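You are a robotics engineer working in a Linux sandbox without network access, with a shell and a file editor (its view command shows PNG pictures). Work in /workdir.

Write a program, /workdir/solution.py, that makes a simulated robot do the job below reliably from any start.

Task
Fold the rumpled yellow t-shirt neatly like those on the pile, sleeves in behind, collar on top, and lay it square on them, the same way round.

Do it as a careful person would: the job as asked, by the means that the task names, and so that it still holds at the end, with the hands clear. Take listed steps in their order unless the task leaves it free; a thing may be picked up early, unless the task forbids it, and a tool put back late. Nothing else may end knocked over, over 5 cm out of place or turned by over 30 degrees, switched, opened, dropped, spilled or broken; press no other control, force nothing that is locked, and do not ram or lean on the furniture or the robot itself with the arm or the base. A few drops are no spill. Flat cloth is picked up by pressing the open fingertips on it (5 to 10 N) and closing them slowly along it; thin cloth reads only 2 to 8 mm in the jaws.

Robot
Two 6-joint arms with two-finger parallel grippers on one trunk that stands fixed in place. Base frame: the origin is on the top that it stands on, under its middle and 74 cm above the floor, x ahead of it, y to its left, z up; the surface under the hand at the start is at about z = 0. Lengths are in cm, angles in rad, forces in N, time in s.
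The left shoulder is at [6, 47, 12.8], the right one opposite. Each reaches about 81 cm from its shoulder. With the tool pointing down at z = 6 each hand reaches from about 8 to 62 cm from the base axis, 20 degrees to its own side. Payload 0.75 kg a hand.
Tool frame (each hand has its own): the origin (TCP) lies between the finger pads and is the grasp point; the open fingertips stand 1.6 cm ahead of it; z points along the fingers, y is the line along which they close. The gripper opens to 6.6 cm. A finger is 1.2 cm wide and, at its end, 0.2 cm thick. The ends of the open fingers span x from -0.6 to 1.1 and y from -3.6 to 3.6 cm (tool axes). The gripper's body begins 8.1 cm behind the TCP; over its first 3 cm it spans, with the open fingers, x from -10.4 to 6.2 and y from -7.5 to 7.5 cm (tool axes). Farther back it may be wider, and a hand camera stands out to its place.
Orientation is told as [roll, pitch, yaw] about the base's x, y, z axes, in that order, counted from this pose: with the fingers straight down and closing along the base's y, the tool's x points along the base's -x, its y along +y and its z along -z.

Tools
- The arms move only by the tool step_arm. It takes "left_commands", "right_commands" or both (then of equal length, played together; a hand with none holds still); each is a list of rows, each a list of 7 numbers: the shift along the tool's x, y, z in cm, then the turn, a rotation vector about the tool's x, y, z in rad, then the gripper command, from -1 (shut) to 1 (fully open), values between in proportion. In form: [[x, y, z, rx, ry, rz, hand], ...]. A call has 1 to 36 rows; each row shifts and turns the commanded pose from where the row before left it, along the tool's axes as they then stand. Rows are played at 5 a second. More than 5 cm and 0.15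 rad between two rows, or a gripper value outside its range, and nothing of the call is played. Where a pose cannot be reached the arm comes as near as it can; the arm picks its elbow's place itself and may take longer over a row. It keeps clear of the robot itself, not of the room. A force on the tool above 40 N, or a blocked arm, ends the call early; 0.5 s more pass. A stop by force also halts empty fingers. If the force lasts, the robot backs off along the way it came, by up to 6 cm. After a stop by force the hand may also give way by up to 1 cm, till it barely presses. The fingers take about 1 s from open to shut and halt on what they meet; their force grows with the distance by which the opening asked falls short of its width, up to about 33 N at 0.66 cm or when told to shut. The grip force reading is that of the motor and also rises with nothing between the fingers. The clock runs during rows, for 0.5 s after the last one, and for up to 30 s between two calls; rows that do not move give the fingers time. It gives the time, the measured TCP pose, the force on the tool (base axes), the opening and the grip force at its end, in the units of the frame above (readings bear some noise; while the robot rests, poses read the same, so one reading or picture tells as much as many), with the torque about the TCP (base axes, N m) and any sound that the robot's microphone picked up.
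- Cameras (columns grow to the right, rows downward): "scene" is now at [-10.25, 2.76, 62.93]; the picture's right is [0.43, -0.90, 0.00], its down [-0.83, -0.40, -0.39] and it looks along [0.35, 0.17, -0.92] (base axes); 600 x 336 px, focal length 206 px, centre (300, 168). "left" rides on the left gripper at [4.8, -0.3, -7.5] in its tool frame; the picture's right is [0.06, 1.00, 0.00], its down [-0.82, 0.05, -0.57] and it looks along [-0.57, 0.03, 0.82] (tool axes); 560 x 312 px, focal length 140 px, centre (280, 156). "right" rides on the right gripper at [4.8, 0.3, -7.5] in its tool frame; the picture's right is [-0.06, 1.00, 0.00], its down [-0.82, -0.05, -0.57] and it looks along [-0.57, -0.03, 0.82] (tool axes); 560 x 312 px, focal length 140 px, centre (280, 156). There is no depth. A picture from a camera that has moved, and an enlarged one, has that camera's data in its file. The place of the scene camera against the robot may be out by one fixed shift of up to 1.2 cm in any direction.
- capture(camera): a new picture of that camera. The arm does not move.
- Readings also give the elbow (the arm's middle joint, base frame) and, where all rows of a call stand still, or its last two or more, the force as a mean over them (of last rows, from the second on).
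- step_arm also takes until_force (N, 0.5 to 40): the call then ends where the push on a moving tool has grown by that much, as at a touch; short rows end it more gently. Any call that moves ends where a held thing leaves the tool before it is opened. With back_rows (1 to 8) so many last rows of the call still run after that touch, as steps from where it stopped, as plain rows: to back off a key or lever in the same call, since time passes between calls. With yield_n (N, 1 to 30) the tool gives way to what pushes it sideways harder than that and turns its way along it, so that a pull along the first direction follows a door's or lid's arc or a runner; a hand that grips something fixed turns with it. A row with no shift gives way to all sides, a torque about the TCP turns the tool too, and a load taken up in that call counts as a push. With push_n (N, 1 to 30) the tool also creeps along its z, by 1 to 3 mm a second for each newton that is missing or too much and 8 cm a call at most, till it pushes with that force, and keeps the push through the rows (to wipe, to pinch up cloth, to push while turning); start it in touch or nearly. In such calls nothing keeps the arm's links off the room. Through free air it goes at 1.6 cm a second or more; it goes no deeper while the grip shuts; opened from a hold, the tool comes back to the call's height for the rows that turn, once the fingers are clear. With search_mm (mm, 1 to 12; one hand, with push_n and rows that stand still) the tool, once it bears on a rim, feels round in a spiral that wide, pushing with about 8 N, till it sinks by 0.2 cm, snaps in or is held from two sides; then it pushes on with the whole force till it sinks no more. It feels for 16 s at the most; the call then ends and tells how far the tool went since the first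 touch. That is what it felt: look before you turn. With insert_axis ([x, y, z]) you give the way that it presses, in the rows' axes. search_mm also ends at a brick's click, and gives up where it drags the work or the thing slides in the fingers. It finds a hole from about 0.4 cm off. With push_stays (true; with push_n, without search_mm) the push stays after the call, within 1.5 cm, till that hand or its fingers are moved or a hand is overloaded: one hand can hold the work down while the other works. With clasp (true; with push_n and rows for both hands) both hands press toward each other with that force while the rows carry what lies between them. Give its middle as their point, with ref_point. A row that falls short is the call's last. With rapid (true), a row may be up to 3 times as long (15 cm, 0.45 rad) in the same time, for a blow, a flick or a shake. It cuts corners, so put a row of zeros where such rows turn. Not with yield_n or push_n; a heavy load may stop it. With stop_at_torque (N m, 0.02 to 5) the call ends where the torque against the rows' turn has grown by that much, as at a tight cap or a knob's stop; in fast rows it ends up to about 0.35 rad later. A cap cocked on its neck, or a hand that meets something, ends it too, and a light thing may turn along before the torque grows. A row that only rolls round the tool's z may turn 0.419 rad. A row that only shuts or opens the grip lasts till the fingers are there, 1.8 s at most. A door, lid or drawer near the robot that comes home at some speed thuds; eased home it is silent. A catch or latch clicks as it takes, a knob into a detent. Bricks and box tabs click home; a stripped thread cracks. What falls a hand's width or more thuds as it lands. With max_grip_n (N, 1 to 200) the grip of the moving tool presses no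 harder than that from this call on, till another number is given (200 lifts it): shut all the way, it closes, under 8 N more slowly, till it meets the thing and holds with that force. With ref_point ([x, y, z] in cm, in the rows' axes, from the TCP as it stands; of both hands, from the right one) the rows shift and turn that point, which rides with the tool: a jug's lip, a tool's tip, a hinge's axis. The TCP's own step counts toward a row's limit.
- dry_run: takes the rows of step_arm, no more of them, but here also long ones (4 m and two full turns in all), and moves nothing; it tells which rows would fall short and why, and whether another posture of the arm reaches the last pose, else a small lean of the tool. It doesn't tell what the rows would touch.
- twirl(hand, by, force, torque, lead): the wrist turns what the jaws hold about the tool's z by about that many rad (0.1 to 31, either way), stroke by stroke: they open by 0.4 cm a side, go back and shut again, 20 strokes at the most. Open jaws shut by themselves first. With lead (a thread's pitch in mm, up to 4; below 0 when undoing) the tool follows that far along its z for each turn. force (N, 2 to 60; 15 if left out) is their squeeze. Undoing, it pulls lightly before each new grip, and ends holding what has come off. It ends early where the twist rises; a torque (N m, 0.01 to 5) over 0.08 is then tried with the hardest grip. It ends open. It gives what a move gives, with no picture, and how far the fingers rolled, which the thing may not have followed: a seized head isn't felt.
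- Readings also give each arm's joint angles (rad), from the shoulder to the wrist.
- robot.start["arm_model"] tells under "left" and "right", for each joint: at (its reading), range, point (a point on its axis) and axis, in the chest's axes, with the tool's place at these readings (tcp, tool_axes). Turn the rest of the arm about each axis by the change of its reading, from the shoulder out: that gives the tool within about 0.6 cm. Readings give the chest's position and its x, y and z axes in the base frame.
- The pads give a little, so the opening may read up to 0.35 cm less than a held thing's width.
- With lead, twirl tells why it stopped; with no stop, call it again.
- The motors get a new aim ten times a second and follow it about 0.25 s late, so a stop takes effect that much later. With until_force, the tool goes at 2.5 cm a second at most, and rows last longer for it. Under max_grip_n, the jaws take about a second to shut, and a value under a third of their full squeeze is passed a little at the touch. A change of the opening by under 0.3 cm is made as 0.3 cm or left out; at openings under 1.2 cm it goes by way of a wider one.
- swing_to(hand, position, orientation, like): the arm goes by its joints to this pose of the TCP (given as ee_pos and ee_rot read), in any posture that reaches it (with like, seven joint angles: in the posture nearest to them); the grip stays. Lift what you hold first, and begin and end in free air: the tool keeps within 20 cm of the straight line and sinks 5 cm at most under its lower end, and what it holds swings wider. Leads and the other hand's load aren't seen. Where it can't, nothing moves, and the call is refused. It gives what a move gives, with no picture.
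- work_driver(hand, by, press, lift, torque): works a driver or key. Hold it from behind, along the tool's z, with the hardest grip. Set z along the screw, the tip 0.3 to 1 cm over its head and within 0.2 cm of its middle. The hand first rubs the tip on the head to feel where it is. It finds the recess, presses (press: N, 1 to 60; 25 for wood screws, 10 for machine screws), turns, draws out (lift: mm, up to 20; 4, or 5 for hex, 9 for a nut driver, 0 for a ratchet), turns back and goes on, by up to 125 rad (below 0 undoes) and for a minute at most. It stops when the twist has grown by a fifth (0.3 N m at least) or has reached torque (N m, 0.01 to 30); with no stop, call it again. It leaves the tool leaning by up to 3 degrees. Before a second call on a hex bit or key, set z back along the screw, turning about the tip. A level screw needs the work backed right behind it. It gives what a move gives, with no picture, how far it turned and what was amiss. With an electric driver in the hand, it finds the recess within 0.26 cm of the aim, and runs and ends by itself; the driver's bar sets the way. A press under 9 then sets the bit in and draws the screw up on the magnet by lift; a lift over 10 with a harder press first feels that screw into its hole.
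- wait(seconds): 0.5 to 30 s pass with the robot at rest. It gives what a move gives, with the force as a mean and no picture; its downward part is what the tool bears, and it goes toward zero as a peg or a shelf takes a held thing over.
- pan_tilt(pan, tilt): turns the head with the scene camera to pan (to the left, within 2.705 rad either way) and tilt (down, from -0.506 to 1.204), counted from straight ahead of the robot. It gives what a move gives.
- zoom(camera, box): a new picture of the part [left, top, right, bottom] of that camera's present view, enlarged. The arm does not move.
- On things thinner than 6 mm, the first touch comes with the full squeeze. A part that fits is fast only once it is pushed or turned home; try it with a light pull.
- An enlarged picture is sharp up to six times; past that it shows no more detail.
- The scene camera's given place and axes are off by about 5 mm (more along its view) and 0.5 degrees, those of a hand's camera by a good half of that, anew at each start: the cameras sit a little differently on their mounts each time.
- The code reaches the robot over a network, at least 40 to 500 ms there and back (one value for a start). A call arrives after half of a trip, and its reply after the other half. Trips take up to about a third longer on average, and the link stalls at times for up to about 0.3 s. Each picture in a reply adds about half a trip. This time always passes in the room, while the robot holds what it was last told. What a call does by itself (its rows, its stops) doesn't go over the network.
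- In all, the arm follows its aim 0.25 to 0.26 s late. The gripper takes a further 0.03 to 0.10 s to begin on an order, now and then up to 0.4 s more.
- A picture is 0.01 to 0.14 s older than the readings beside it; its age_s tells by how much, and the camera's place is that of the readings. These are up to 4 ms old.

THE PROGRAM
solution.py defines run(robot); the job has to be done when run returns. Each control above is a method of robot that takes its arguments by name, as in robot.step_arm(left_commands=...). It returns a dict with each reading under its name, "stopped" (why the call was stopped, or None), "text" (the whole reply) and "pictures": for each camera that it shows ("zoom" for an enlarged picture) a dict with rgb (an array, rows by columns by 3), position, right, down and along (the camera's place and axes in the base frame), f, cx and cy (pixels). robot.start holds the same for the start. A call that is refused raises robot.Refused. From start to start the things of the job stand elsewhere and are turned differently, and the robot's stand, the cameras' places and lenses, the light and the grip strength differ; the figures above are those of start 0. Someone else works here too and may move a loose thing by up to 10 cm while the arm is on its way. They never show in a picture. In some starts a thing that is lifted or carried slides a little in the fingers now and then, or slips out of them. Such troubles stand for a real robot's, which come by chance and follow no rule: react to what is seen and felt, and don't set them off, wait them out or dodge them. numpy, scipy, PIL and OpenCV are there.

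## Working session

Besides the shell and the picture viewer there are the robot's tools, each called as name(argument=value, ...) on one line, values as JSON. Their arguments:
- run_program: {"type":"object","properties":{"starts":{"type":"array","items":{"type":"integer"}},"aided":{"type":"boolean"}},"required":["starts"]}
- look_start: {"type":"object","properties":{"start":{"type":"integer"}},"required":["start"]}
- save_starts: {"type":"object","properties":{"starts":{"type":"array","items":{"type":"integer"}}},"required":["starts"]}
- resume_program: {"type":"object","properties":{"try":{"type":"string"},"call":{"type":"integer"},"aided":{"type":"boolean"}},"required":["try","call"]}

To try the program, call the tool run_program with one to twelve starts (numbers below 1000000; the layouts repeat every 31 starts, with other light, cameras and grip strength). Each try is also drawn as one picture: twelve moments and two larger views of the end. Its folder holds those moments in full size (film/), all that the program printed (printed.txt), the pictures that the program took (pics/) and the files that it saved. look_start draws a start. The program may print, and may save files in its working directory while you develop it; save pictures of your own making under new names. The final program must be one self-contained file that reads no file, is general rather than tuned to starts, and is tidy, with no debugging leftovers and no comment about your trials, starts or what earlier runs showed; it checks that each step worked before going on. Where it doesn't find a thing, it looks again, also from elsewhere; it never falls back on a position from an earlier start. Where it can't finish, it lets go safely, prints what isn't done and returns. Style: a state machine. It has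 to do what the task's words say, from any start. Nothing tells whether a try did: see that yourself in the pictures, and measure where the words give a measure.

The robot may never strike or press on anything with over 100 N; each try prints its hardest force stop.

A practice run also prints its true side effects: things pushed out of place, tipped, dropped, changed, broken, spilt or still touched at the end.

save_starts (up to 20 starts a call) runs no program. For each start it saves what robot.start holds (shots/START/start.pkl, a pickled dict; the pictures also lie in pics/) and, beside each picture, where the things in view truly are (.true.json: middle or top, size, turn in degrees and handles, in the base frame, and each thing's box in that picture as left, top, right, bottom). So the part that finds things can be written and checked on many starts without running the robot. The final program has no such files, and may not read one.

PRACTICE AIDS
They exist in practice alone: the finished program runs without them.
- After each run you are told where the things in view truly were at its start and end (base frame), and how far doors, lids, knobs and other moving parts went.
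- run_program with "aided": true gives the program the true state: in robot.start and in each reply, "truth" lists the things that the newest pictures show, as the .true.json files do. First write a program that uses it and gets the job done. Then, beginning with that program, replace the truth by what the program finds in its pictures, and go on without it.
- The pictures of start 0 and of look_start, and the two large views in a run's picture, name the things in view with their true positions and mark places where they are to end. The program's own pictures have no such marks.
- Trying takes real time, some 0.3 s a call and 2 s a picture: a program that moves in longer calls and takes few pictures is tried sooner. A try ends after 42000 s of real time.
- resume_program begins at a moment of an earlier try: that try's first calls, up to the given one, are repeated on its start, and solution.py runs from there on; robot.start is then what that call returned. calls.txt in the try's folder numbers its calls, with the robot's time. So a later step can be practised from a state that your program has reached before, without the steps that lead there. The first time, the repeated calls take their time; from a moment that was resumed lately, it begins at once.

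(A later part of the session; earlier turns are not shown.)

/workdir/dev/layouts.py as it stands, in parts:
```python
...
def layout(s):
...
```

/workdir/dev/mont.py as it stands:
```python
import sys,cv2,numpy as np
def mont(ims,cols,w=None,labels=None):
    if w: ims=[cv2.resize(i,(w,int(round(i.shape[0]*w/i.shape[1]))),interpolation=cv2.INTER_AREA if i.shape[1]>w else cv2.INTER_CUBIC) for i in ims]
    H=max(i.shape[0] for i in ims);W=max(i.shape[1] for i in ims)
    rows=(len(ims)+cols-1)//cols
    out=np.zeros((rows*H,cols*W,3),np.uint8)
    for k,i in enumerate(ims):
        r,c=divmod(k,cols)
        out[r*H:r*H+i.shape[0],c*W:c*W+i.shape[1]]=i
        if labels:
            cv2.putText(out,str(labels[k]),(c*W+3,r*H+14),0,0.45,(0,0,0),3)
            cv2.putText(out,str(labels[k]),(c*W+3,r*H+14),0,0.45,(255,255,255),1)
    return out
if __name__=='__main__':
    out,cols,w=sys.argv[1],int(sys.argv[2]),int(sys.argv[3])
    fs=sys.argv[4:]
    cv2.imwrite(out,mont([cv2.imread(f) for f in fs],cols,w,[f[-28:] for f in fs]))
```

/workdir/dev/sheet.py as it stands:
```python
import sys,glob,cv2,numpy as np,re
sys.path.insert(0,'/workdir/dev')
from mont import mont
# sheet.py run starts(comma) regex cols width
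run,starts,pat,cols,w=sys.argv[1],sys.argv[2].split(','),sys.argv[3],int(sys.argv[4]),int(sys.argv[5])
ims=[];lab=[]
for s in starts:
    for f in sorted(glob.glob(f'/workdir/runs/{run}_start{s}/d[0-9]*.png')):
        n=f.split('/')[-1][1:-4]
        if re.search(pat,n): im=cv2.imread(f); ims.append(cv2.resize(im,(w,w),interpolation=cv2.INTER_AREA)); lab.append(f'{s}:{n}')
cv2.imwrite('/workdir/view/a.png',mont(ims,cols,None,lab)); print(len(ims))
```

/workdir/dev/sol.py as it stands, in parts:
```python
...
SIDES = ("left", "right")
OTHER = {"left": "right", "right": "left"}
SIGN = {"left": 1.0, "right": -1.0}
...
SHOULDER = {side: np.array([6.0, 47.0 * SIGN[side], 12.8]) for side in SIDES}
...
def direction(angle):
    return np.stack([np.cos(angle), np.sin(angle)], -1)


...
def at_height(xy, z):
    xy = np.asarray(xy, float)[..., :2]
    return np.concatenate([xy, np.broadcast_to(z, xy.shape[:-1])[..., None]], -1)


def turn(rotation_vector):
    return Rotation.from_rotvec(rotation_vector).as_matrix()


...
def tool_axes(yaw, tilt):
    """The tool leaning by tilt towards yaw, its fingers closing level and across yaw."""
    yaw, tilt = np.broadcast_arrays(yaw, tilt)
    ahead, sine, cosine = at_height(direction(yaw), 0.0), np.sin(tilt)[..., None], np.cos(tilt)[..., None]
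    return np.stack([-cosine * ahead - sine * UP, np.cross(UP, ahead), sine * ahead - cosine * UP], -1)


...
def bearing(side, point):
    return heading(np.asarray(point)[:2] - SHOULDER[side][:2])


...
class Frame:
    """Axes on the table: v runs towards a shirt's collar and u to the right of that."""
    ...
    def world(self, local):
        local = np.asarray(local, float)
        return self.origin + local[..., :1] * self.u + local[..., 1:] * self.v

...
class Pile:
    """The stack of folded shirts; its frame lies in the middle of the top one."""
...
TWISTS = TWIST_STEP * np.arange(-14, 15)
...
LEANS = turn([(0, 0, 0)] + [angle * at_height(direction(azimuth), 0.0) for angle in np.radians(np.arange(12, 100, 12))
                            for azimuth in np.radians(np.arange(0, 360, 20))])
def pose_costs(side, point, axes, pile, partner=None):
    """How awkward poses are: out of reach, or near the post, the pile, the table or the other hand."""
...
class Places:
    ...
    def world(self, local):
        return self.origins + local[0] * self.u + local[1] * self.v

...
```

```bash
cd /workdir; cat > dev/piles.py <<'E'
import sys; sys.path.insert(0,'/workdir/dev')
from layouts import layout
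PILES={}
for s in range(31):
    (c,yaw),far,box=layout(s); PILES[s]=(c[0],c[1],(yaw+90+180)%360-180)
E
python - <<'E'
import sys; sys.path.insert(0,'/workdir/dev')
from piles import PILES
from sol import *
np.set_printoptions(precision=0,suppress=True)
for s,(x,y,a) in sorted(PILES.items(),key=lambda k:k[1][0]):
    F=Frame((x,y),math.radians(a)); P=Pile(F); g=1 if F.v[0]>0 else -1
    o=''
    for v,h in ((8,48),(5,45),(-13,25),(6.5,8)):
        pts={side:at_height(F.world((-g*SIGN[side]*7,v)),h) for side in SIDES}
        o+=' | '
        for side in SIDES:
            ax=LEANS@tool_axes((bearing(side,pts[side])+TWISTS)[:,None],0.); extra=turn([(np.radians(q)*at_height(direction(z),0.)) for q in (105,115) for z in np.radians(np.arange(0,360,20))])@tool_axes((bearing(side,pts[side])+TWISTS)[:,None],0.)
            c=min(pose_costs(side,pts[side],k,P,pts[OTHER[side]]).min() for k in (ax,extra))
            o+='%3.0f/%-5.1f'%(np.linalg.norm(pts[side]-SHOULDER[side]),min(c,999))
    print('%2d %5.1f %5.1f %4.0f'%(s,x,y,a),o)
E
```

```text
18   2.0  21.5  165  |  40/3.1   74/1.2   |  37/3.0   72/0.3   |  27/0.0   60/0.1   |  20/0.0   65/0.7  
19   5.6 -21.7   -6  |  72/0.6   40/4.0   |  70/0.3   37/3.9   |  63/0.3   27/0.0   |  63/0.2   19/0.0  
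29   6.2 -21.8    1  |  71/0.4   41/1.5   |  70/0.3   37/2.3   |  65/0.3   25/0.0   |  62/0.2   20/0.0  
26  10.7 -20.7   30  |  68/0.3   45/0.1   |  68/0.3   41/0.1   |  70/0.3   19/0.0   |  59/0.1   28/0.0  
21  10.8 -20.8   16  |  69/0.3   44/0.1   |  68/0.3   40/0.1   |  66/0.1   21/0.1   |  60/0.1   25/0.0  
 7  10.9 -20.9  -32  |  77/1.4   39/6.2   |  73/0.7   37/3.8   |  56/0.1   31/0.0   |  67/0.3   19/0.0  
 1  11.2  22.4 -164  |  41/1.3   70/0.3   |  38/1.9   69/0.3   |  25/0.0   70/0.2   |  20/0.0   61/0.1  
 3  13.4  23.1 -180  |  39/9.4   72/0.5   |  36/6.9   71/0.3   |  29/0.0   67/0.1   |  18/0.2   63/0.2  
24  13.9 -23.2   -2  |  74/1.2   42/0.2   |  72/0.4   38/0.6   |  64/0.1   22/0.0   |  65/0.2   22/0.0  
15  14.0 -22.6    2  |  73/1.0   43/0.1   |  71/0.3   39/0.3   |  64/0.1   21/0.0   |  64/0.2   23/0.0  
27  17.5 -22.7   -7  |  76/1.1   43/0.1   |  73/0.6   40/0.1   |  62/0.1   23/0.0   |  66/0.2   24/0.0  
22  18.1 -24.2  -18  |  79/4.0   42/0.3   |  76/1.8   38/0.5   |  62/0.1   24/0.0   |  70/0.3   22/0.0  
11  19.9 -13.5   17  |  65/0.2   51/0.1   |  64/0.2   48/0.1   |  59/0.1   26/0.0   |  55/0.0   37/0.0  
10  20.1  16.8 -154  |  45/0.1   65/0.2   |  42/0.1   65/0.2   |  32/0.0   71/0.3   |  28/0.0   56/0.0  
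30  20.6 -18.9  -30  |  77/1.4   43/0.1   |  74/0.7   41/0.0   |  55/0.1   31/0.0   |  68/0.3   26/0.0  
28  21.9 -14.8   25  |  66/0.2   53/0.1   |  65/0.2   49/0.1   |  62/0.1   25/0.0   |  56/0.0   38/0.0  
 5  22.7 -22.1   32  |  71/0.4   50/0.1   |  71/0.3   46/0.1   |  71/0.3   20/0.0   |  63/0.2   35/0.0  
 2  22.8 -16.9    4  |  71/0.3   49/0.1   |  68/0.3   46/0.1   |  59/0.1   26/0.0   |  61/0.1   34/0.0  
 8  23.0 -24.3  -24  |  81/26.3  43/0.1   |  78/2.0   40/0.1   |  61/0.1   25/0.0   |  72/0.6   25/0.0  
23  23.3   7.8  179  |  49/0.1   60/0.2   |  47/0.1   59/0.1   |  46/0.0   58/0.1   |  34/0.0   49/0.0  
 0  23.4  -9.1   -1  |  66/0.2   53/0.1   |  63/0.2   50/0.1   |  51/0.0   34/0.0   |  55/0.0   39/0.0  
 4  23.5 -18.7  -22  |  77/1.3   46/0.1   |  73/0.6   43/0.1   |  56/0.1   29/0.0   |  67/0.3   29/0.0  
 6  23.8 -20.0  -27  |  79/4.0   45/0.1   |  75/1.5   42/0.1   |  57/0.1   29/0.0   |  69/0.3   28/0.0  
25  24.6 -21.5   22  |  73/0.7   50/0.1   |  71/0.3   46/0.1   |  68/0.1   21/0.0   |  64/0.2   35/0.0  
20  26.3 -25.1  -25  |  83/108.8 45/0.1   |  80/7.7   41/0.1   |  63/0.1   25/0.0   |  75/0.7   27/0.0  
 9  26.7 -23.2   17  |  75/1.1   50/0.1   |  74/0.7   46/0.1   |  69/0.1   21/0.0   |  67/0.2   35/0.0  
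13  28.6 -32.8   33  |  82/43.9  50/0.1   |  81/28.7  46/0.1   |  82/93.5  20/0.0   |  75/0.7   34/0.0  
17  28.7 -29.3  -30  |  89/632.0 44/0.1   |  85/240.1 41/0.1   |  67/0.1   23/0.0   |  80/36.0  27/0.0  
16  29.3 -32.1  -19  |  89/737.3 46/0.1   |  86/344.6 42/0.1   |  71/0.3   20/0.1   |  81/71.4  28/0.0  
14  29.6 -24.9    8  |  79/3.9   51/0.1   |  77/1.8   46/0.1   |  69/0.1   22/0.0   |  71/0.4   35/0.0  
12  30.0 -26.0  -12  |  83/112.3 48/0.1   |  80/12.8  44/0.1   |  66/0.1   23/0.0   |  75/0.7   32/0.0  
```

```bash
cd /workdir; for s in 24 4 14 12 15 13 9; do echo == $s; grep -v 'carry\|strips\|press\|plan \|cal \|^{\|laid\|None' runs/015_start$s/log.txt | head -14| cut -c1-200; done; python dev/sheet.py 015 24,4,14,12,15,13,9 'look_(lay_by|give|shake|fold_first)' 7 280
```

```text
== 24
[0] 0s/0 CALIBRATE
[12] 12s/46 look area 371 print 0 collar 0.31 hems []
[12] 12s/46 SHAKE_OUT
[35] 59s/2564 look area 641 print 0 collar 0.28 hems [21.5, 21.7]
[35] 59s/2564 LAY_BY_SHOULDERS
   SETBACK [50] 86s/3976 l [34.8 24.3  0.1] w0.29 q[ 0.7  0.1  2.2  0.   0.5 -0.1] | r [44.4  4.4 -0.2] w0.00 q[ 0.8  0.9  1.   0.4  0.8 -0.8]
lay_by_shoulders: the fingers did not catch the cloth
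[51] 86s/3992 RECOVER
[60] 98s/4328 look area 643 print 0 collar 0.31 hems [14.2, 19.5]
[60] 98s/4328 LAY_BY_SHOULDERS
   SETBACK [75] 124s/5832 l [34.3 23.9  0.2] w0.25 q[ 0.7  0.1  2.2 -0.   0.5 -0. ] | r [44.8  4.1 -0.2] w0.00 q[ 0.8  0.9  1.   0.4  0.9 -0.8]
lay_by_shoulders: the fingers did not catch the cloth
[76] 124s/5848 RECOVER
[85] 137s/6118 look area 646 print 0 collar 0.30 hems [14.5, 19.3]
== 4
[0] 0s/0 CALIBRATE
   find_pile err 0.32 shift 0.0
[12] 11s/39 look area 359 print 0 collar 0.33 hems [53.9]
[12] 11s/39 SHAKE_OUT
   find_pile err 0.32 shift 0.0
[40] 65s/3002 look area 965 print 18 collar 0.23 hems [11.7, 25.8]
[40] 65s/3002 LAY_BY_SHOULDERS
   TEXT 44 stopped in row 4 (right hand): the held thing left the tool; the commanded pose is now the measured one
   SETBACK [44] 76s/3387 l [37.2 32.8 11.7] w0.25 q[ 0.3 -0.1  2.   0.2  1.1 -0.5] | r [45.8 10.1 10.1] w0.00 q[ 0.9  0.7  1.1  0.7  0.5 -0.8]
lay_by_shoulders: a move was stopped: stopped in row 4 (right hand): the held thing left the tool; the commanded pose is now the measured one
[45] 76s/3401 RECOVER
   find_pile err 0.32 shift 0.0
[54] 87s/3577 look area 914 print 20 collar 0.40 hems [10.4, 81.6]
[54] 87s/3577 SHAKE_OUT
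== 14
[0] 0s/0 CALIBRATE
[12] 11s/40 look area 360 print 0 collar 0.35 hems [54.8]
[12] 11s/41 SHAKE_OUT
[35] 54s/2192 look area 963 print 2 collar 0.31 hems [5.8, 22.6]
[35] 54s/2192 LAY_BY_SHOULDERS
[48] 81s/3277 look area 1178 print 0 collar 0.33 hems [7.3, 9.6]
[48] 81s/3277 LAY_BY_HEM
[60] 104s/4105 look area 1216 print 55 collar 0.21 hems [4.8, 7.0] | folded () len 38.0 top 1.0 hem(r 0.41 s -0.06) side-1(15.4..14.7 r 0.50 b 1.5) side1(16.6..14.2 r 0.19 b 0.5) print [ -0.5 -13.7] w
[60] 104s/4105 LAY_BY_SHOULDERS
[74] 131s/5228 look area 1339 print 59 collar 0.32 hems [1.0, 17.5] | folded () len 42.7 top 1.3 hem(r 0.18 s -0.04) side-1(15.6..15.2 r 0.07 b 0.2) side1(16.1..15.1 r 0.09 b 0.3) print [ -0.4 -13.3] 
[74] 131s/5228 GIVE_UP
Not done: the shirt does not lie neatly folded on the pile.
FINISHED [74] 131s/5228 setbacks 0
== 12
[0] 0s/0 CALIBRATE
[12] 12s/41 look area 361 print 0 collar 0.28 hems [53.5]
[12] 12s/41 SHAKE_OUT
[35] 58s/2624 look area 938 print 12 collar 0.13 hems [12.1, 15.7]
[35] 58s/2624 LAY_BY_SHOULDERS
[50] 87s/3803 look area 1292 print 59 collar 0.13 hems [4.9, 19.1] | folded () len 42.4 top 1.2 hem(r 0.26 s 0.04) side-1(15.6..13.6 r 0.07 b 0.2) side1(16.5..13.4 r 0.08 b 0.2) print [  1.1 -14.2] wr
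[50] 87s/3803 LAY_BY_SHOULDERS
[64] 115s/5039 look area 1300 print 59 collar 0.21 hems [3.1, 64.3] | folded () len 42.3 top 1.2 hem(r 0.23 s 0.04) side-1(17.3..13.8 r 0.06 b 0.1) side1(16.1..14.0 r 0.08 b 0.1) print [  1.2 -13.8] w
[64] 115s/5039 LAY_BY_HEM
[78] 143s/6166 look area 1403 print 61 collar 0.17 hems [1.9, 8.3] | folded () len 42.9 top 1.1 hem(r 0.09 s 0.02) side-1(16.3..15.1 r 0.11 b 0.1) side1(15.9..15.2 r 0.16 b 0.3) print [  1.2 -14.7] wr
[78] 143s/6166 GIVE_UP
Not done: the shirt does not lie neatly folded on the pile.
FINISHED [78] 143s/6166 setbacks 0
== 15
[0] 0s/0 CALIBRATE
[12] 16s/55 look area 366 print 0 collar 0.35 hems [53.9]
[12] 16s/55 SHAKE_OUT
[35] 68s/2963 look area 1012 print 26 collar 0.10 hems [10.5, 20.9]
[35] 68s/2963 LAY_BY_SHOULDERS
[49] 100s/4260 look area 1300 print 57 collar 0.06 hems [0.7, 14.1] | folded () len 41.9 top 1.0 hem(r 0.17 s -0.06) side-1(14.8..15.0 r 0.08 b 0.2) side1(16.5..14.7 r 0.04 b 0.1) print [  0.2 -14.2] 
[49] 100s/4260 LAY_BY_SHOULDERS
[63] 133s/5771 look area 1290 print 60 collar 0.08 hems [1.1, 8.1] | folded () len 41.4 top 1.3 hem(r 0.21 s -0.03) side-1(17.5..14.5 r 0.14 b 0.3) side1(16.4..14.7 r 0.05 b 0.1) print [ -0.  -13.7] w
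[63] 133s/5771 GIVE_UP
Not done: the shirt does not lie neatly folded on the pile.
FINISHED [63] 133s/5771 setbacks 0
== 13
[0] 0s/0 CALIBRATE
[12] 14s/60 look area 361 print 0 collar 0.33 hems [55.7]
[12] 14s/60 SHAKE_OUT
[35] 65s/3024 look area 942 print 17 collar 0.07 hems [10.7, 19.2]
[35] 65s/3024 LAY_BY_SHOULDERS
[50] 96s/4203 look area 1336 print 61 collar 0.21 hems [0.8, 38.0] | folded () len 42.3 top 1.1 hem(r 0.11 s -0.02) side-1(16.5..14.8 r 0.06 b 0.2) side1(16.1..14.9 r 0.08 b 0.1) print [ -0. -14.] wr 
[50] 96s/4203 LAY_BY_SHOULDERS
[64] 127s/5712 look area 1308 print 60 collar 0.14 hems [1.7, 14.7] | folded () len 41.6 top 1.1 hem(r 0.10 s -0.04) side-1(16.8..14.1 r 0.12 b 0.2) side1(18.1..13.8 r 0.13 b 0.1) print [  0.2 -13.1] 
[64] 127s/5712 GIVE_UP
Not done: the shirt does not lie neatly folded on the pile.
FINISHED [64] 127s/5712 setbacks 0
== 9
[0] 0s/0 CALIBRATE
[12] 11s/40 look area 359 print 0 collar 0.30 hems [54.4]
[12] 11s/40 SHAKE_OUT
[34] 54s/2777 look area 915 print 0 collar 0.14 hems [12.4, 22.9]
[34] 54s/2777 LAY_BY_SHOULDERS
[50] 84s/3763 look area 1289 print 0 collar 0.16 hems [6.0, 21.6]
[50] 84s/3763 LAY_BY_SHOULDERS
[63] 109s/4868 look area 1292 print 62 collar 0.18 hems [3.5, 27.8] | folded () len 42.6 top 1.0 hem(r 0.67 s 0.04) side-1(16.2..14.7 r 0.10 b 0.1) side1(4.1..16.9 r 0.24 b 0.1) print [ -0.3 -14.2] wr
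[63] 109s/4868 FOLD_FIRST_SIDE
[78] 138s/5844 look area 1209 print 63 | folded (-1,) len 42.6 top 1.5 hem(r 0.12 s 0.05) side-1(9.7..13.9 r 0.17 b 0.4) side1(15.1..15.3 r 0.17 b 0.1) print [ -0.7 -14. ] wr 88
[78] 138s/5844 FOLD_SECOND_SIDE
[91] 161s/6463 look area 820 print 62 | folded (-1, 1) len 42.9 top 1.9 hem(r 0.24 s 0.17) side-1(8.5..10.2 r 0.10 b 0.2) side1(8.9..10.6 r 0.37 b 0.7) print [  0.2 -13.2] wr 56
[91] 161s/6463 FOLD_IN_HALF
[128] 207s/7696 look area 457 print 61 | folded (-1, 1) len 20.4 top 1.5 hem(r 0.16 s -0.01) side-1(13.3..9.0 r 0.19 b 0.5) side1(10.4..6.3 r 0.14 b 0.2) print [ -2.  -14.3] wr 16
30
```

View /workdir/view/a.png

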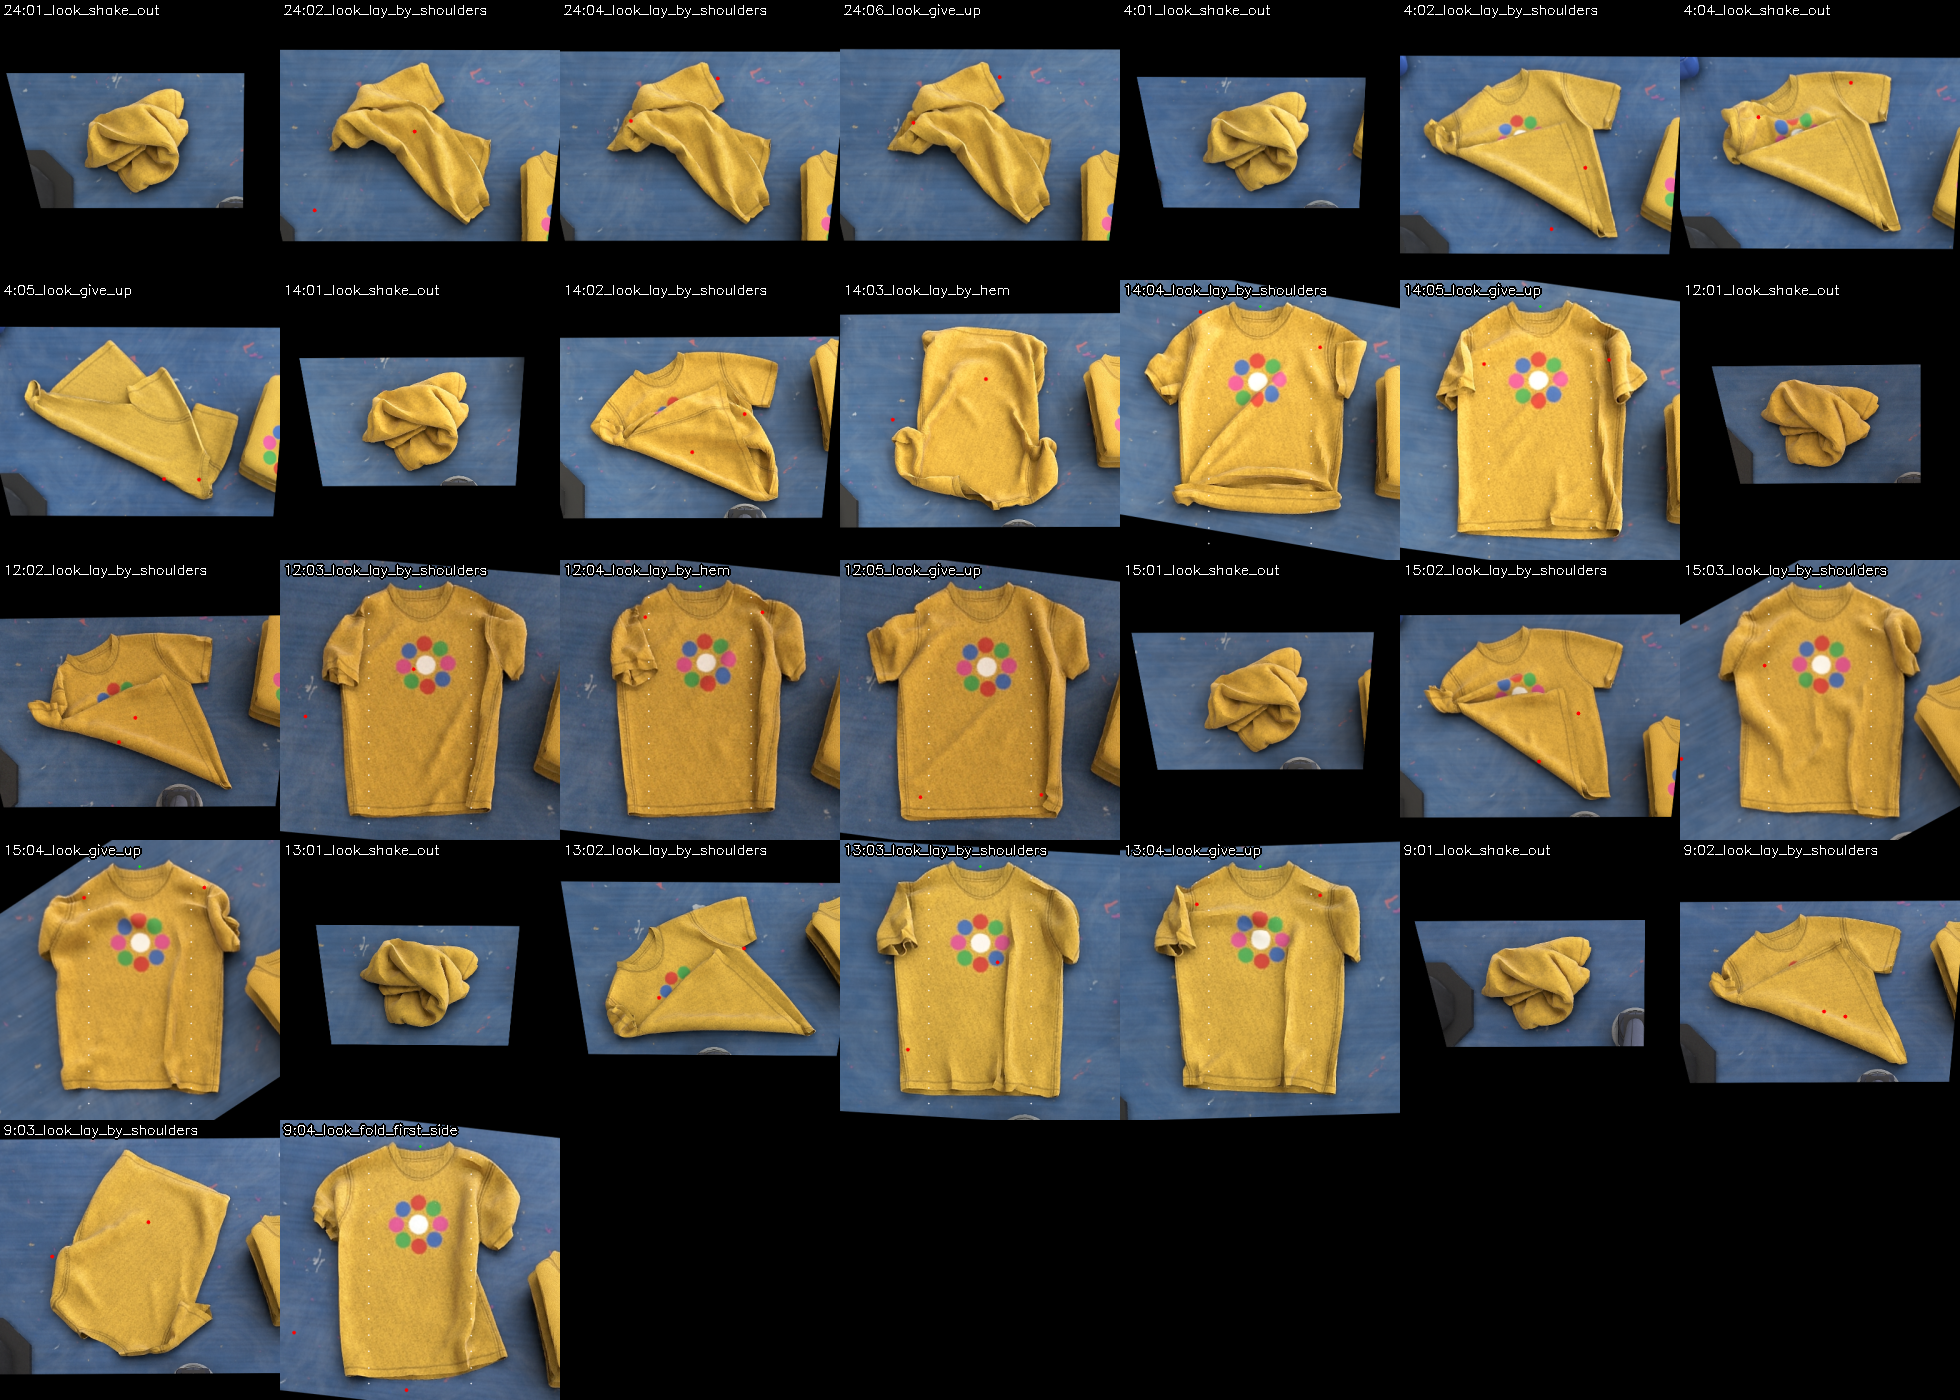

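```bash
cd /workdir; for s in 25 9 5 30 21 19 12 13 15 14 4; do echo -n "$s: "; awk '/SHAKE_OUT|LAY_BY|FOLD_|LAY_ON/{printf " |%s", substr($3,1,7)} /press/{n=split($0,a,"W"); printf " %s", $2; for(i=2;i<=n;i++) printf "%s%s", (i>2?">":""), substr(a[i],1,4)}' runs/015_start$s/log.txt | sed 's/\(>[0-9.]*\)\1\1*/\1/g' | cut -c1-260; echo; done; cat dev/looks.py; cat dev/ed.py
```

```text
25:  |SHAKE_O l0.41 r0.18 |LAY_BY_ r0.22 l0.52 |FOLD_FI l0.33>0.33 r0.18>0.18>0.37 |FOLD_SE l0.48 r0.52 |FOLD_IN l0.44>0.41>0.67 r0.33>0.44 |LAY_ON_ l0.33>0.33>0.37 r0.33>0.41

9:  |SHAKE_O l0.40 r0.18 |LAY_BY_ l0.36 r0.40 |LAY_BY_ r0.44 l0.36 |FOLD_FI l0.48 r0.32 |FOLD_SE l0.40 r0.48 |FOLD_IN l0.24>0.36>0.38 r0.26>0.36>0.34 |LAY_ON_ l0.42>0.44>0.70 r0.30>0.36>0.48

5:  |'HALF_F |SHAKE_O l0.32 r0.00>0.32 |LAY_BY_ r0.35 l0.38 |FOLD_FI l0.38 r0.38 |FOLD_SE l0.56 r0.42 |FOLD_IN l0.38>0.63 r0.53>0.53 |LAY_ON_ l0.35>0.35>0.59 r0.35>0.42>0.66

30:  |4), |SHAKE_O l0.32 r0.20 |LAY_BY_ r0.50 l0.58 |FOLD_FI l0.20 r0.47 |FOLD_SE l0.61 r0.63 |FOLD_IN l0.41>0.61>0.59 r0.34>0.40>0.41 |LAY_ON_ l0.59>0.67>0.59 r0.22>0.29>0.32

21:  |'HALF_F |SHAKE_O l0.62 r0.20 |LAY_BY_ r0.28 l0.38 |FOLD_FI r0.38 l0.54 |FOLD_SE l0.48 r0.38 |FOLD_IN l0.28>0.34>0.32 r0.30>0.50 |LAY_ON_ l0.14>0.82>0.53 r0.00>0.00>0.38

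19:  |'HALF_F |SHAKE_O l0.35 r0.34 |LAY_BY_ r0.25 l0.45 |FOLD_FI r0.33 l0.74 |FOLD_SE l0.54 r0.37 |FOLD_IN l0.72 r0.63 |LAY_ON_ l0.52>0.37>0.40 r0.24>0.28>0.39

12:  |SHAKE_O l0.41 r0.59 |LAY_BY_ r0.22 l0.22 |LAY_BY_ r0.48 l0.22 |LAY_BY_ r0.44 l0.22

13:  |SHAKE_O l0.70 r0.24 |LAY_BY_ r0.42 l0.55 |LAY_BY_ r0.48 l0.40

15:  |4), |SHAKE_O l0.73 r0.35 |LAY_BY_ r0.35 l0.43 |LAY_BY_ r0.41 l0.51

14:  |SHAKE_O l0.77 r0.48 |LAY_BY_ l0.42 r0.22 |LAY_BY_ r0.35 l0.72 |LAY_BY_ r0.37 l0.38

4:  |4), |SHAKE_O l0.53 r0.00>0.23 |LAY_BY_ r0.39 l0.46 |SHAKE_O l0.30 r0.28

import sys,glob,json,re,os; sys.path.insert(0,'/workdir/dev')
from sol import *
from mont import mont
def pic(f): d=json.load(open(f[:-4]+'.json')); d['rgb']=cv2.imread(f)[...,::-1].copy(); return d
class Replay:
    def capture(S,camera): return {'pictures':{'scene':S.scene}}
    def zoom(S,camera,box): return {'pictures':{'zoom':S.z}}
def looks(d):
    """(call, eyes) for each scene+zoom pair of a run"""
    m=re.search(r'cal (\[.*?\])',open(d+'/log.txt').read()); R=Replay(); e=Eyes(R)
    if m: e.correction=np.array(eval(m[1]))
    for f in sorted(glob.glob(d+'/pics/*_scene.png')):
        n=int(os.path.basename(f)[:3]); z=f'{d}/pics/{n+1:03d}_zoom.png'
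        if not os.path.exists(z): continue
        R.scene,R.z=pic(f),pic(z); e.capture()
        if e.pile is None: e.find_pile(); e.table=Table(e.overview)
        yield n+1,e
def sub(path,a,b,cnt=1):
    s=open('/workdir/'+path).read(); assert a in s,(path,a); open('/workdir/'+path,'w').write(s.replace(a,b,cnt))
def between(path,a,b,new):
    s=open('/workdir/'+path).read(); i=s.index(a); j=s.index(b,i) if b else len(s); open('/workdir/'+path,'w').write(s[:i]+new+s[j:])
```

```bash
cd /workdir && ls && wc -l src/*.py dev/*.py
```

```text
dev
old
pics
runs
shots
solution.py
src
start0
view
   167 src/a_geometry.py
   129 src/b_motion.py
   116 src/c_vision.py
   127 src/d_pattern.py
   248 src/e_room.py
   157 src/f_plan.py
   133 src/g_hands.py
   196 src/h_survey.py
   445 src/i_job.py
     7 dev/build.py
  1945 dev/devsol.py
    17 dev/draw.py
     4 dev/ed.py
   202 dev/exp7.py
   188 dev/exp8.py
   188 dev/exp9.py
    36 dev/fake.py
    17 dev/fk.py
   159 dev/layer.py
    47 dev/layouts.py
   122 dev/lib.py
    17 dev/looks.py
    22 dev/mkset.py
    17 dev/mont.py
     5 dev/piles.py
    59 dev/puppet.py
    11 dev/sheet.py
  1718 dev/sol.py
    32 dev/spy.py
    18 dev/t_cal.py
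    30 dev/t_collar.py
     8 dev/t_fit.py
    22 dev/t_floor.py
    10 dev/t_show.py
    14 dev/t_tab.py
    26 dev/tipcal.py
     9 dev/variants.py
  6668 total
```

```bash
cd /workdir && cat src/a_geometry.py src/b_motion.py
```

```text
import contextlib
import enum
import functools
import itertools
import math

import cv2
import numpy as np
from scipy.optimize import least_squares
from scipy.spatial.transform import Rotation

SIDES = ("left", "right")
OTHER = {"left": "right", "right": "left"}
SIGN = {"left": 1.0, "right": -1.0}
UP = np.array([0.0, 0.0, 1.0])
QUARTER = math.pi / 2

# The robot (cm, rad).
SHOULDER = {side: np.array([6.0, 47.0 * SIGN[side], 12.8]) for side in SIDES}
UPPER_ARM, FOREARM, HAND = 30.6, 30.0, 21.6
WRIST_REACH, WRIST_BEND, STOOP = 59.0, 2.08, 1.2
TOOL_DOWN = np.diag([-1.0, 1.0, -1.0])
FULL_OPENING = 6.6
FINGERTIP = np.array([0.25, 0.0, 1.6])
GRIPPER_HULL = np.array(
    [[6.2, 0, -7], [2.5, 7.5, -8.1], [2.5, -7.5, -8.1], [-2.5, 7.5, -8.1], [-2.5, -7.5, -8.1],
     [2.5, 0, -8.1], [2, 4, -4], [2, -4, -4], [-10.4, 2.5, -8.1], [-10.4, -2.5, -8.1],
     [-13, 0, -12], [4, 0, -14], [4, 4, -20], [4, -4, -20]]) - FINGERTIP
POST_FOOT, POST_TOP = np.array([1.0, 0.0, 0.0]), np.array([-16.0, 0.0, 52.0])
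HEAD, HEAD_RADIUS = np.array([-14.0, 0.0, 61.0]), 9.0
POST_RADIUS, POST_FOOT_RADIUS, ARM_FOOT_RADIUS = 2.5, 5.0, 10.7


class Setback(Exception):
    """A step did not work; the job looks again and goes on from what it sees."""


class OutOfReach(Setback):
    """The hands cannot do a step where the shirt lies."""


# ---------------------------------------------------------------- geometry

def unit(vector):
    vector = np.asarray(vector, float)
    return vector / (np.linalg.norm(vector, axis=-1, keepdims=True) + 1e-9)


def heading(vector):
    return math.atan2(vector[1], vector[0])


def direction(angle):
    return np.stack([np.cos(angle), np.sin(angle)], -1)


def wrapped(angle, period=2 * math.pi):
    return (angle + period / 2) % period - period / 2


def at_height(xy, z):
    xy = np.asarray(xy, float)[..., :2]
    return np.concatenate([xy, np.broadcast_to(z, xy.shape[:-1])[..., None]], -1)


def turn(rotation_vector):
    return Rotation.from_rotvec(rotation_vector).as_matrix()


def turn_between(start, end):
    """The rotation vector, in the axes of start, that leads from start to end."""
    return Rotation.from_matrix(start.T @ end).as_rotvec()


def tool_axes(yaw, tilt):
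    """The tool leaning by tilt towards yaw, its fingers closing level and across yaw."""
    yaw, tilt = np.broadcast_arrays(yaw, tilt)
    ahead, sine, cosine = at_height(direction(yaw), 0.0), np.sin(tilt)[..., None], np.cos(tilt)[..., None]
    return np.stack([-cosine * ahead - sine * UP, np.cross(UP, ahead), sine * ahead - cosine * UP], -1)


def lean_of(axes):
    """The level rotation vector by which a tool leans away from straight down."""
    return unit(np.cross(-UP, axes[:, 2])) * math.acos(np.clip(-axes[2, 2], -1, 1))


def yaw_of(axes):
    """The yaw that a tool has when it is stood upright."""
    return heading(-(turn(-lean_of(axes)) @ axes)[:, 0])


def bearing(side, point):
    return heading(np.asarray(point)[:2] - SHOULDER[side][:2])


def outward(side, point, tilt):
    """The pose at point with the tool leaning straight away from the arm's shoulder."""
    return np.asarray(point, float), tool_axes(bearing(side, point), tilt)


def give(side, point):
    """By how many cm a hand's aim has to sink for each newton that it is to press at this point."""
    return (np.linalg.norm((point - SHOULDER[side])[:2]) / 28) ** 1.8 / 28


def arm_posture(side, point, axes):
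    """Shoulder-to-wrist distance, upper arm's stoop, wrist's bend and forearm's direction for poses."""
    wrist = point - HAND * axes[..., 2] - SHOULDER[side]
    span = np.linalg.norm(wrist, axis=-1)
    inner = np.arccos(np.clip((span ** 2 + FOREARM ** 2 - UPPER_ARM ** 2) / (2 * span * FOREARM), -1, 1))
    slope = np.arctan2(np.hypot(wrist[..., 0], wrist[..., 1]), wrist[..., 2])
    forearm = at_height(unit(wrist[..., :2]) * np.sin(slope + inner)[..., None], np.cos(slope + inner))
    return span, slope - inner, np.arccos(np.clip((forearm * axes[..., 2]).sum(-1), -1, 1)), forearm


def within_reach(side, point, axes):
    """The nearest pose that the arm holds without stretching out or overbending its wrist."""
    for _ in range(400):
        span, stoop, bend, _ = arm_posture(side, point, axes)
        if span <= WRIST_REACH and stoop <= STOOP and bend <= WRIST_BEND:
            break
        away = unit(point - SHOULDER[side])
        if axes[:, 2] @ away > 0.9:
            point = point - 0.1 * away
        else:
            axes = turn(0.01 * unit(np.cross(axes[:, 2], away))) @ axes
    return point, axes


def post_distance(points):
    """The distance of points from the head and the post that carries it."""
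    along = POST_TOP - POST_FOOT
    share = np.clip((points - POST_FOOT) @ along / (along @ along), 0, 1)
    return np.minimum(np.linalg.norm(points - POST_FOOT - share[..., None] * along, axis=-1) - POST_RADIUS,
                      np.linalg.norm(points - HEAD, axis=-1) - HEAD_RADIUS)


def excess(values):
    """The squares of what lies above zero."""
    return np.maximum(values, 0) ** 2


def box_distance(local, half_size):
    """Signed distance of points from a rectangle about the origin."""
    beyond = np.abs(local) - half_size
    return np.linalg.norm(np.maximum(beyond, 0), axis=-1) + np.minimum(beyond.max(-1), 0)


class Frame:
    """Axes on the table: v runs towards a shirt's collar and u to the right of that."""

    def __init__(self, origin, angle):
        self.origin = np.asarray(origin, float)
        self.angle = float(angle)
        self.v = direction(self.angle)
        self.u = np.array([self.v[1], -self.v[0]])

    def world(self, local):
        local = np.asarray(local, float)
        return self.origin + local[..., :1] * self.u + local[..., 1:] * self.v

    def local(self, points):
        offset = np.asarray(points, float)[..., :2] - self.origin
        return np.stack([offset @ self.u, offset @ self.v], -1)

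    def moved(self, local=(0.0, 0.0), twist=0.0):
        return Frame(self.world(local), self.angle + twist)


# ---------------------------------------------------------------- motion

class Arms:
    """Moves both hands through poses, each the fingertips' place and the tool's axes in the base frame.

    Rows are queued, and flush() plays them in short calls.
    """

    ROW_SHIFT, ROW_TURN = 4.5, 0.14
    ROWS_PER_CALL, ROWS_WITH_CLOTH = 16, 9
    LARGEST_LAG, FRICTION = 5.5, 3.0

    def __init__(self, robot):
        self.robot = robot
        self.reading = robot.start
        self.rows = []
        self.aim = {side: self.pose(side) for side in SIDES}
        self.opening = {side: self.width(side) for side in SIDES}

    def pose(self, side):
        axes = Rotation.from_euler("xyz", self.reading[side + "_ee_rot"]).as_matrix() @ TOOL_DOWN
        return np.array(self.reading[side + "_ee_pos"], float) + axes @ FINGERTIP, axes

    def place(self, side):
        return self.pose(side)[0]

    def lag(self, side):
        """How far the soft joints have left a hand from its aim."""
        return self.place(side) - self.aim[side][0]

    def width(self, side):
        return float(self.reading[side + "_grip_width"])

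    def push(self, side):
        """How hard a hand that has just come down presses on what is under it."""
        return self.reading[side + "_ft_force"][2] - self.FRICTION

    def holds_cloth(self, side):
        return self.opening[side] == 0 and 0.04 < self.width(side) < 2.5

    def resync(self):
        """Starts afresh from where the hands are measured to be."""
        self.rows = []
        self.reading = self.robot.wait(seconds=0.5)
        self.aim = {side: self.pose(side) for side in SIDES}
        self.opening = {side: 0.0 if self.width(side) < 1.2 else self.width(side) for side in SIDES}

    def step(self, poses=None, openings=None):
        """Queues one row."""
        row = {}
        for side in SIDES:
            (point, axes), opening = self.aim[side], self.opening[side]
            self.aim[side] = next_point, next_axes = (poses or {}).get(side, (point, axes))
            self.opening[side] = (openings or {}).get(side, opening)
            shift = next_point - point - (next_axes - axes) @ FINGERTIP
            grip = min(2 * self.opening[side] / FULL_OPENING - 1, 1)
            command = [float(value) for value in (*(axes.T @ shift), *turn_between(axes, next_axes), grip)]
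            row[side] = command, next_point, side in (poses or {}) or side in (openings or {})
        self.rows.append(row)

    def pause(self, sides, rows):
        for _ in range(rows):
            self.step({side: self.aim[side] for side in sides})

    def work_fingers(self, openings, rows, shifts=None):
        """Queues an even change of the openings; a slight roll keeps the rows from waiting for the fingers."""
        starts = {side: (*self.aim[side], self.opening[side]) for side in openings}
        for row in range(1, rows + 1):
            roll, share = turn((0, 0, 0.004 * (row % 2))), row / rows
            self.step({side: (point + share * shifts[side] if shifts else point, axes @ roll)
                       for side, (point, axes, _) in starts.items()},
                      {side: (1 - share) * opening + share * openings[side] for side, (_, _, opening) in starts.items()})

    def flush(self):
        while self.rows:
            most = self.ROWS_WITH_CLOTH if any(0.04 < self.width(side) < 2.5 for side in SIDES) else self.ROWS_PER_CALL
            size = math.ceil(len(self.rows) / math.ceil(len(self.rows) / most))
            part, self.rows = self.rows[:size], self.rows[size:]
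            sides = [side for side in SIDES if any(row[side][2] for row in part)]
            self.reading = self.robot.step_arm(**{side + "_commands": [row[side][0] for row in part] for side in sides})
            if self.reading["stopped"]:
                raise Setback("a move was stopped: " + str(self.reading["stopped"]))
            if "out of reach" in self.reading["text"] or any(
                    np.linalg.norm(self.place(side) - part[-1][side][1]) > self.LARGEST_LAG for side in sides):
                raise Setback("a hand fell short of its pose")

    def queue(self, ways, speed=ROW_SHIFT, openings=None):
        """Queues the hands' lists of (point, axes or None) to be gone through together, at speed cm a row."""
        here = {side: self.aim[side] for side in ways}
        fine = []
        for index in range(max(map(len, ways.values()))):
            goal = {}
            for side, way in ways.items():
                point, axes = way[min(index, len(way) - 1)]
                goal[side] = np.asarray(point, float), here[side][1] if axes is None else axes
            count = 1 + int(8 * self._rows_needed(here, goal, speed))
            fine += [{side: within_reach(side, *pose) for side, pose in poses.items()}
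                     for poses in self._between(here, goal, count)]
            here = goal
        for poses, following in zip(fine, fine[1:] + [None]):
            if following is None or self._rows_needed(self.aim, following, speed) > 1:
                count = 1 + int(self._rows_needed(self.aim, poses, self.ROW_SHIFT))
                for row in self._between(self.aim, poses, count):
                    self.step(row, openings)

    def move(self, ways, speed=ROW_SHIFT, openings=None):
        self.queue(ways, speed, openings)
        self.flush()

    @staticmethod
    def _between(starts, ends, count):
        lines = {side: (*starts[side], point - starts[side][0], turn_between(starts[side][1], axes))
                 for side, (point, axes) in ends.items()}
        return [{side: (point + share * shift, axes @ turn(share * twist))
                 for side, (point, axes, shift, twist) in lines.items()} for share in np.arange(1, count + 1) / count]

    def _rows_needed(self, starts, ends, speed):
        return max(max(np.linalg.norm(point - starts[side][0]) / speed,
                       np.linalg.norm(turn_between(starts[side][1], axes)) / self.ROW_TURN)
                   for side, (point, axes) in ends.items())

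    def swing(self, side, point, axes):
        """Goes to a pose by the joints, which frees a stuck arm and makes its aim exact again."""
        angles = Rotation.from_matrix(axes @ TOOL_DOWN).as_euler("xyz")
        self.reading = self.robot.swing_to(hand=side, position=(point - axes @ FINGERTIP).tolist(),
                                           orientation=angles.tolist(), like=[0.0, -0.3, 0.0, 1.7, 0.0, 1.7, 0.0])
        self.aim[side] = (point, axes) if np.linalg.norm(self.place(side) - point) < 3 else self.pose(side)
```

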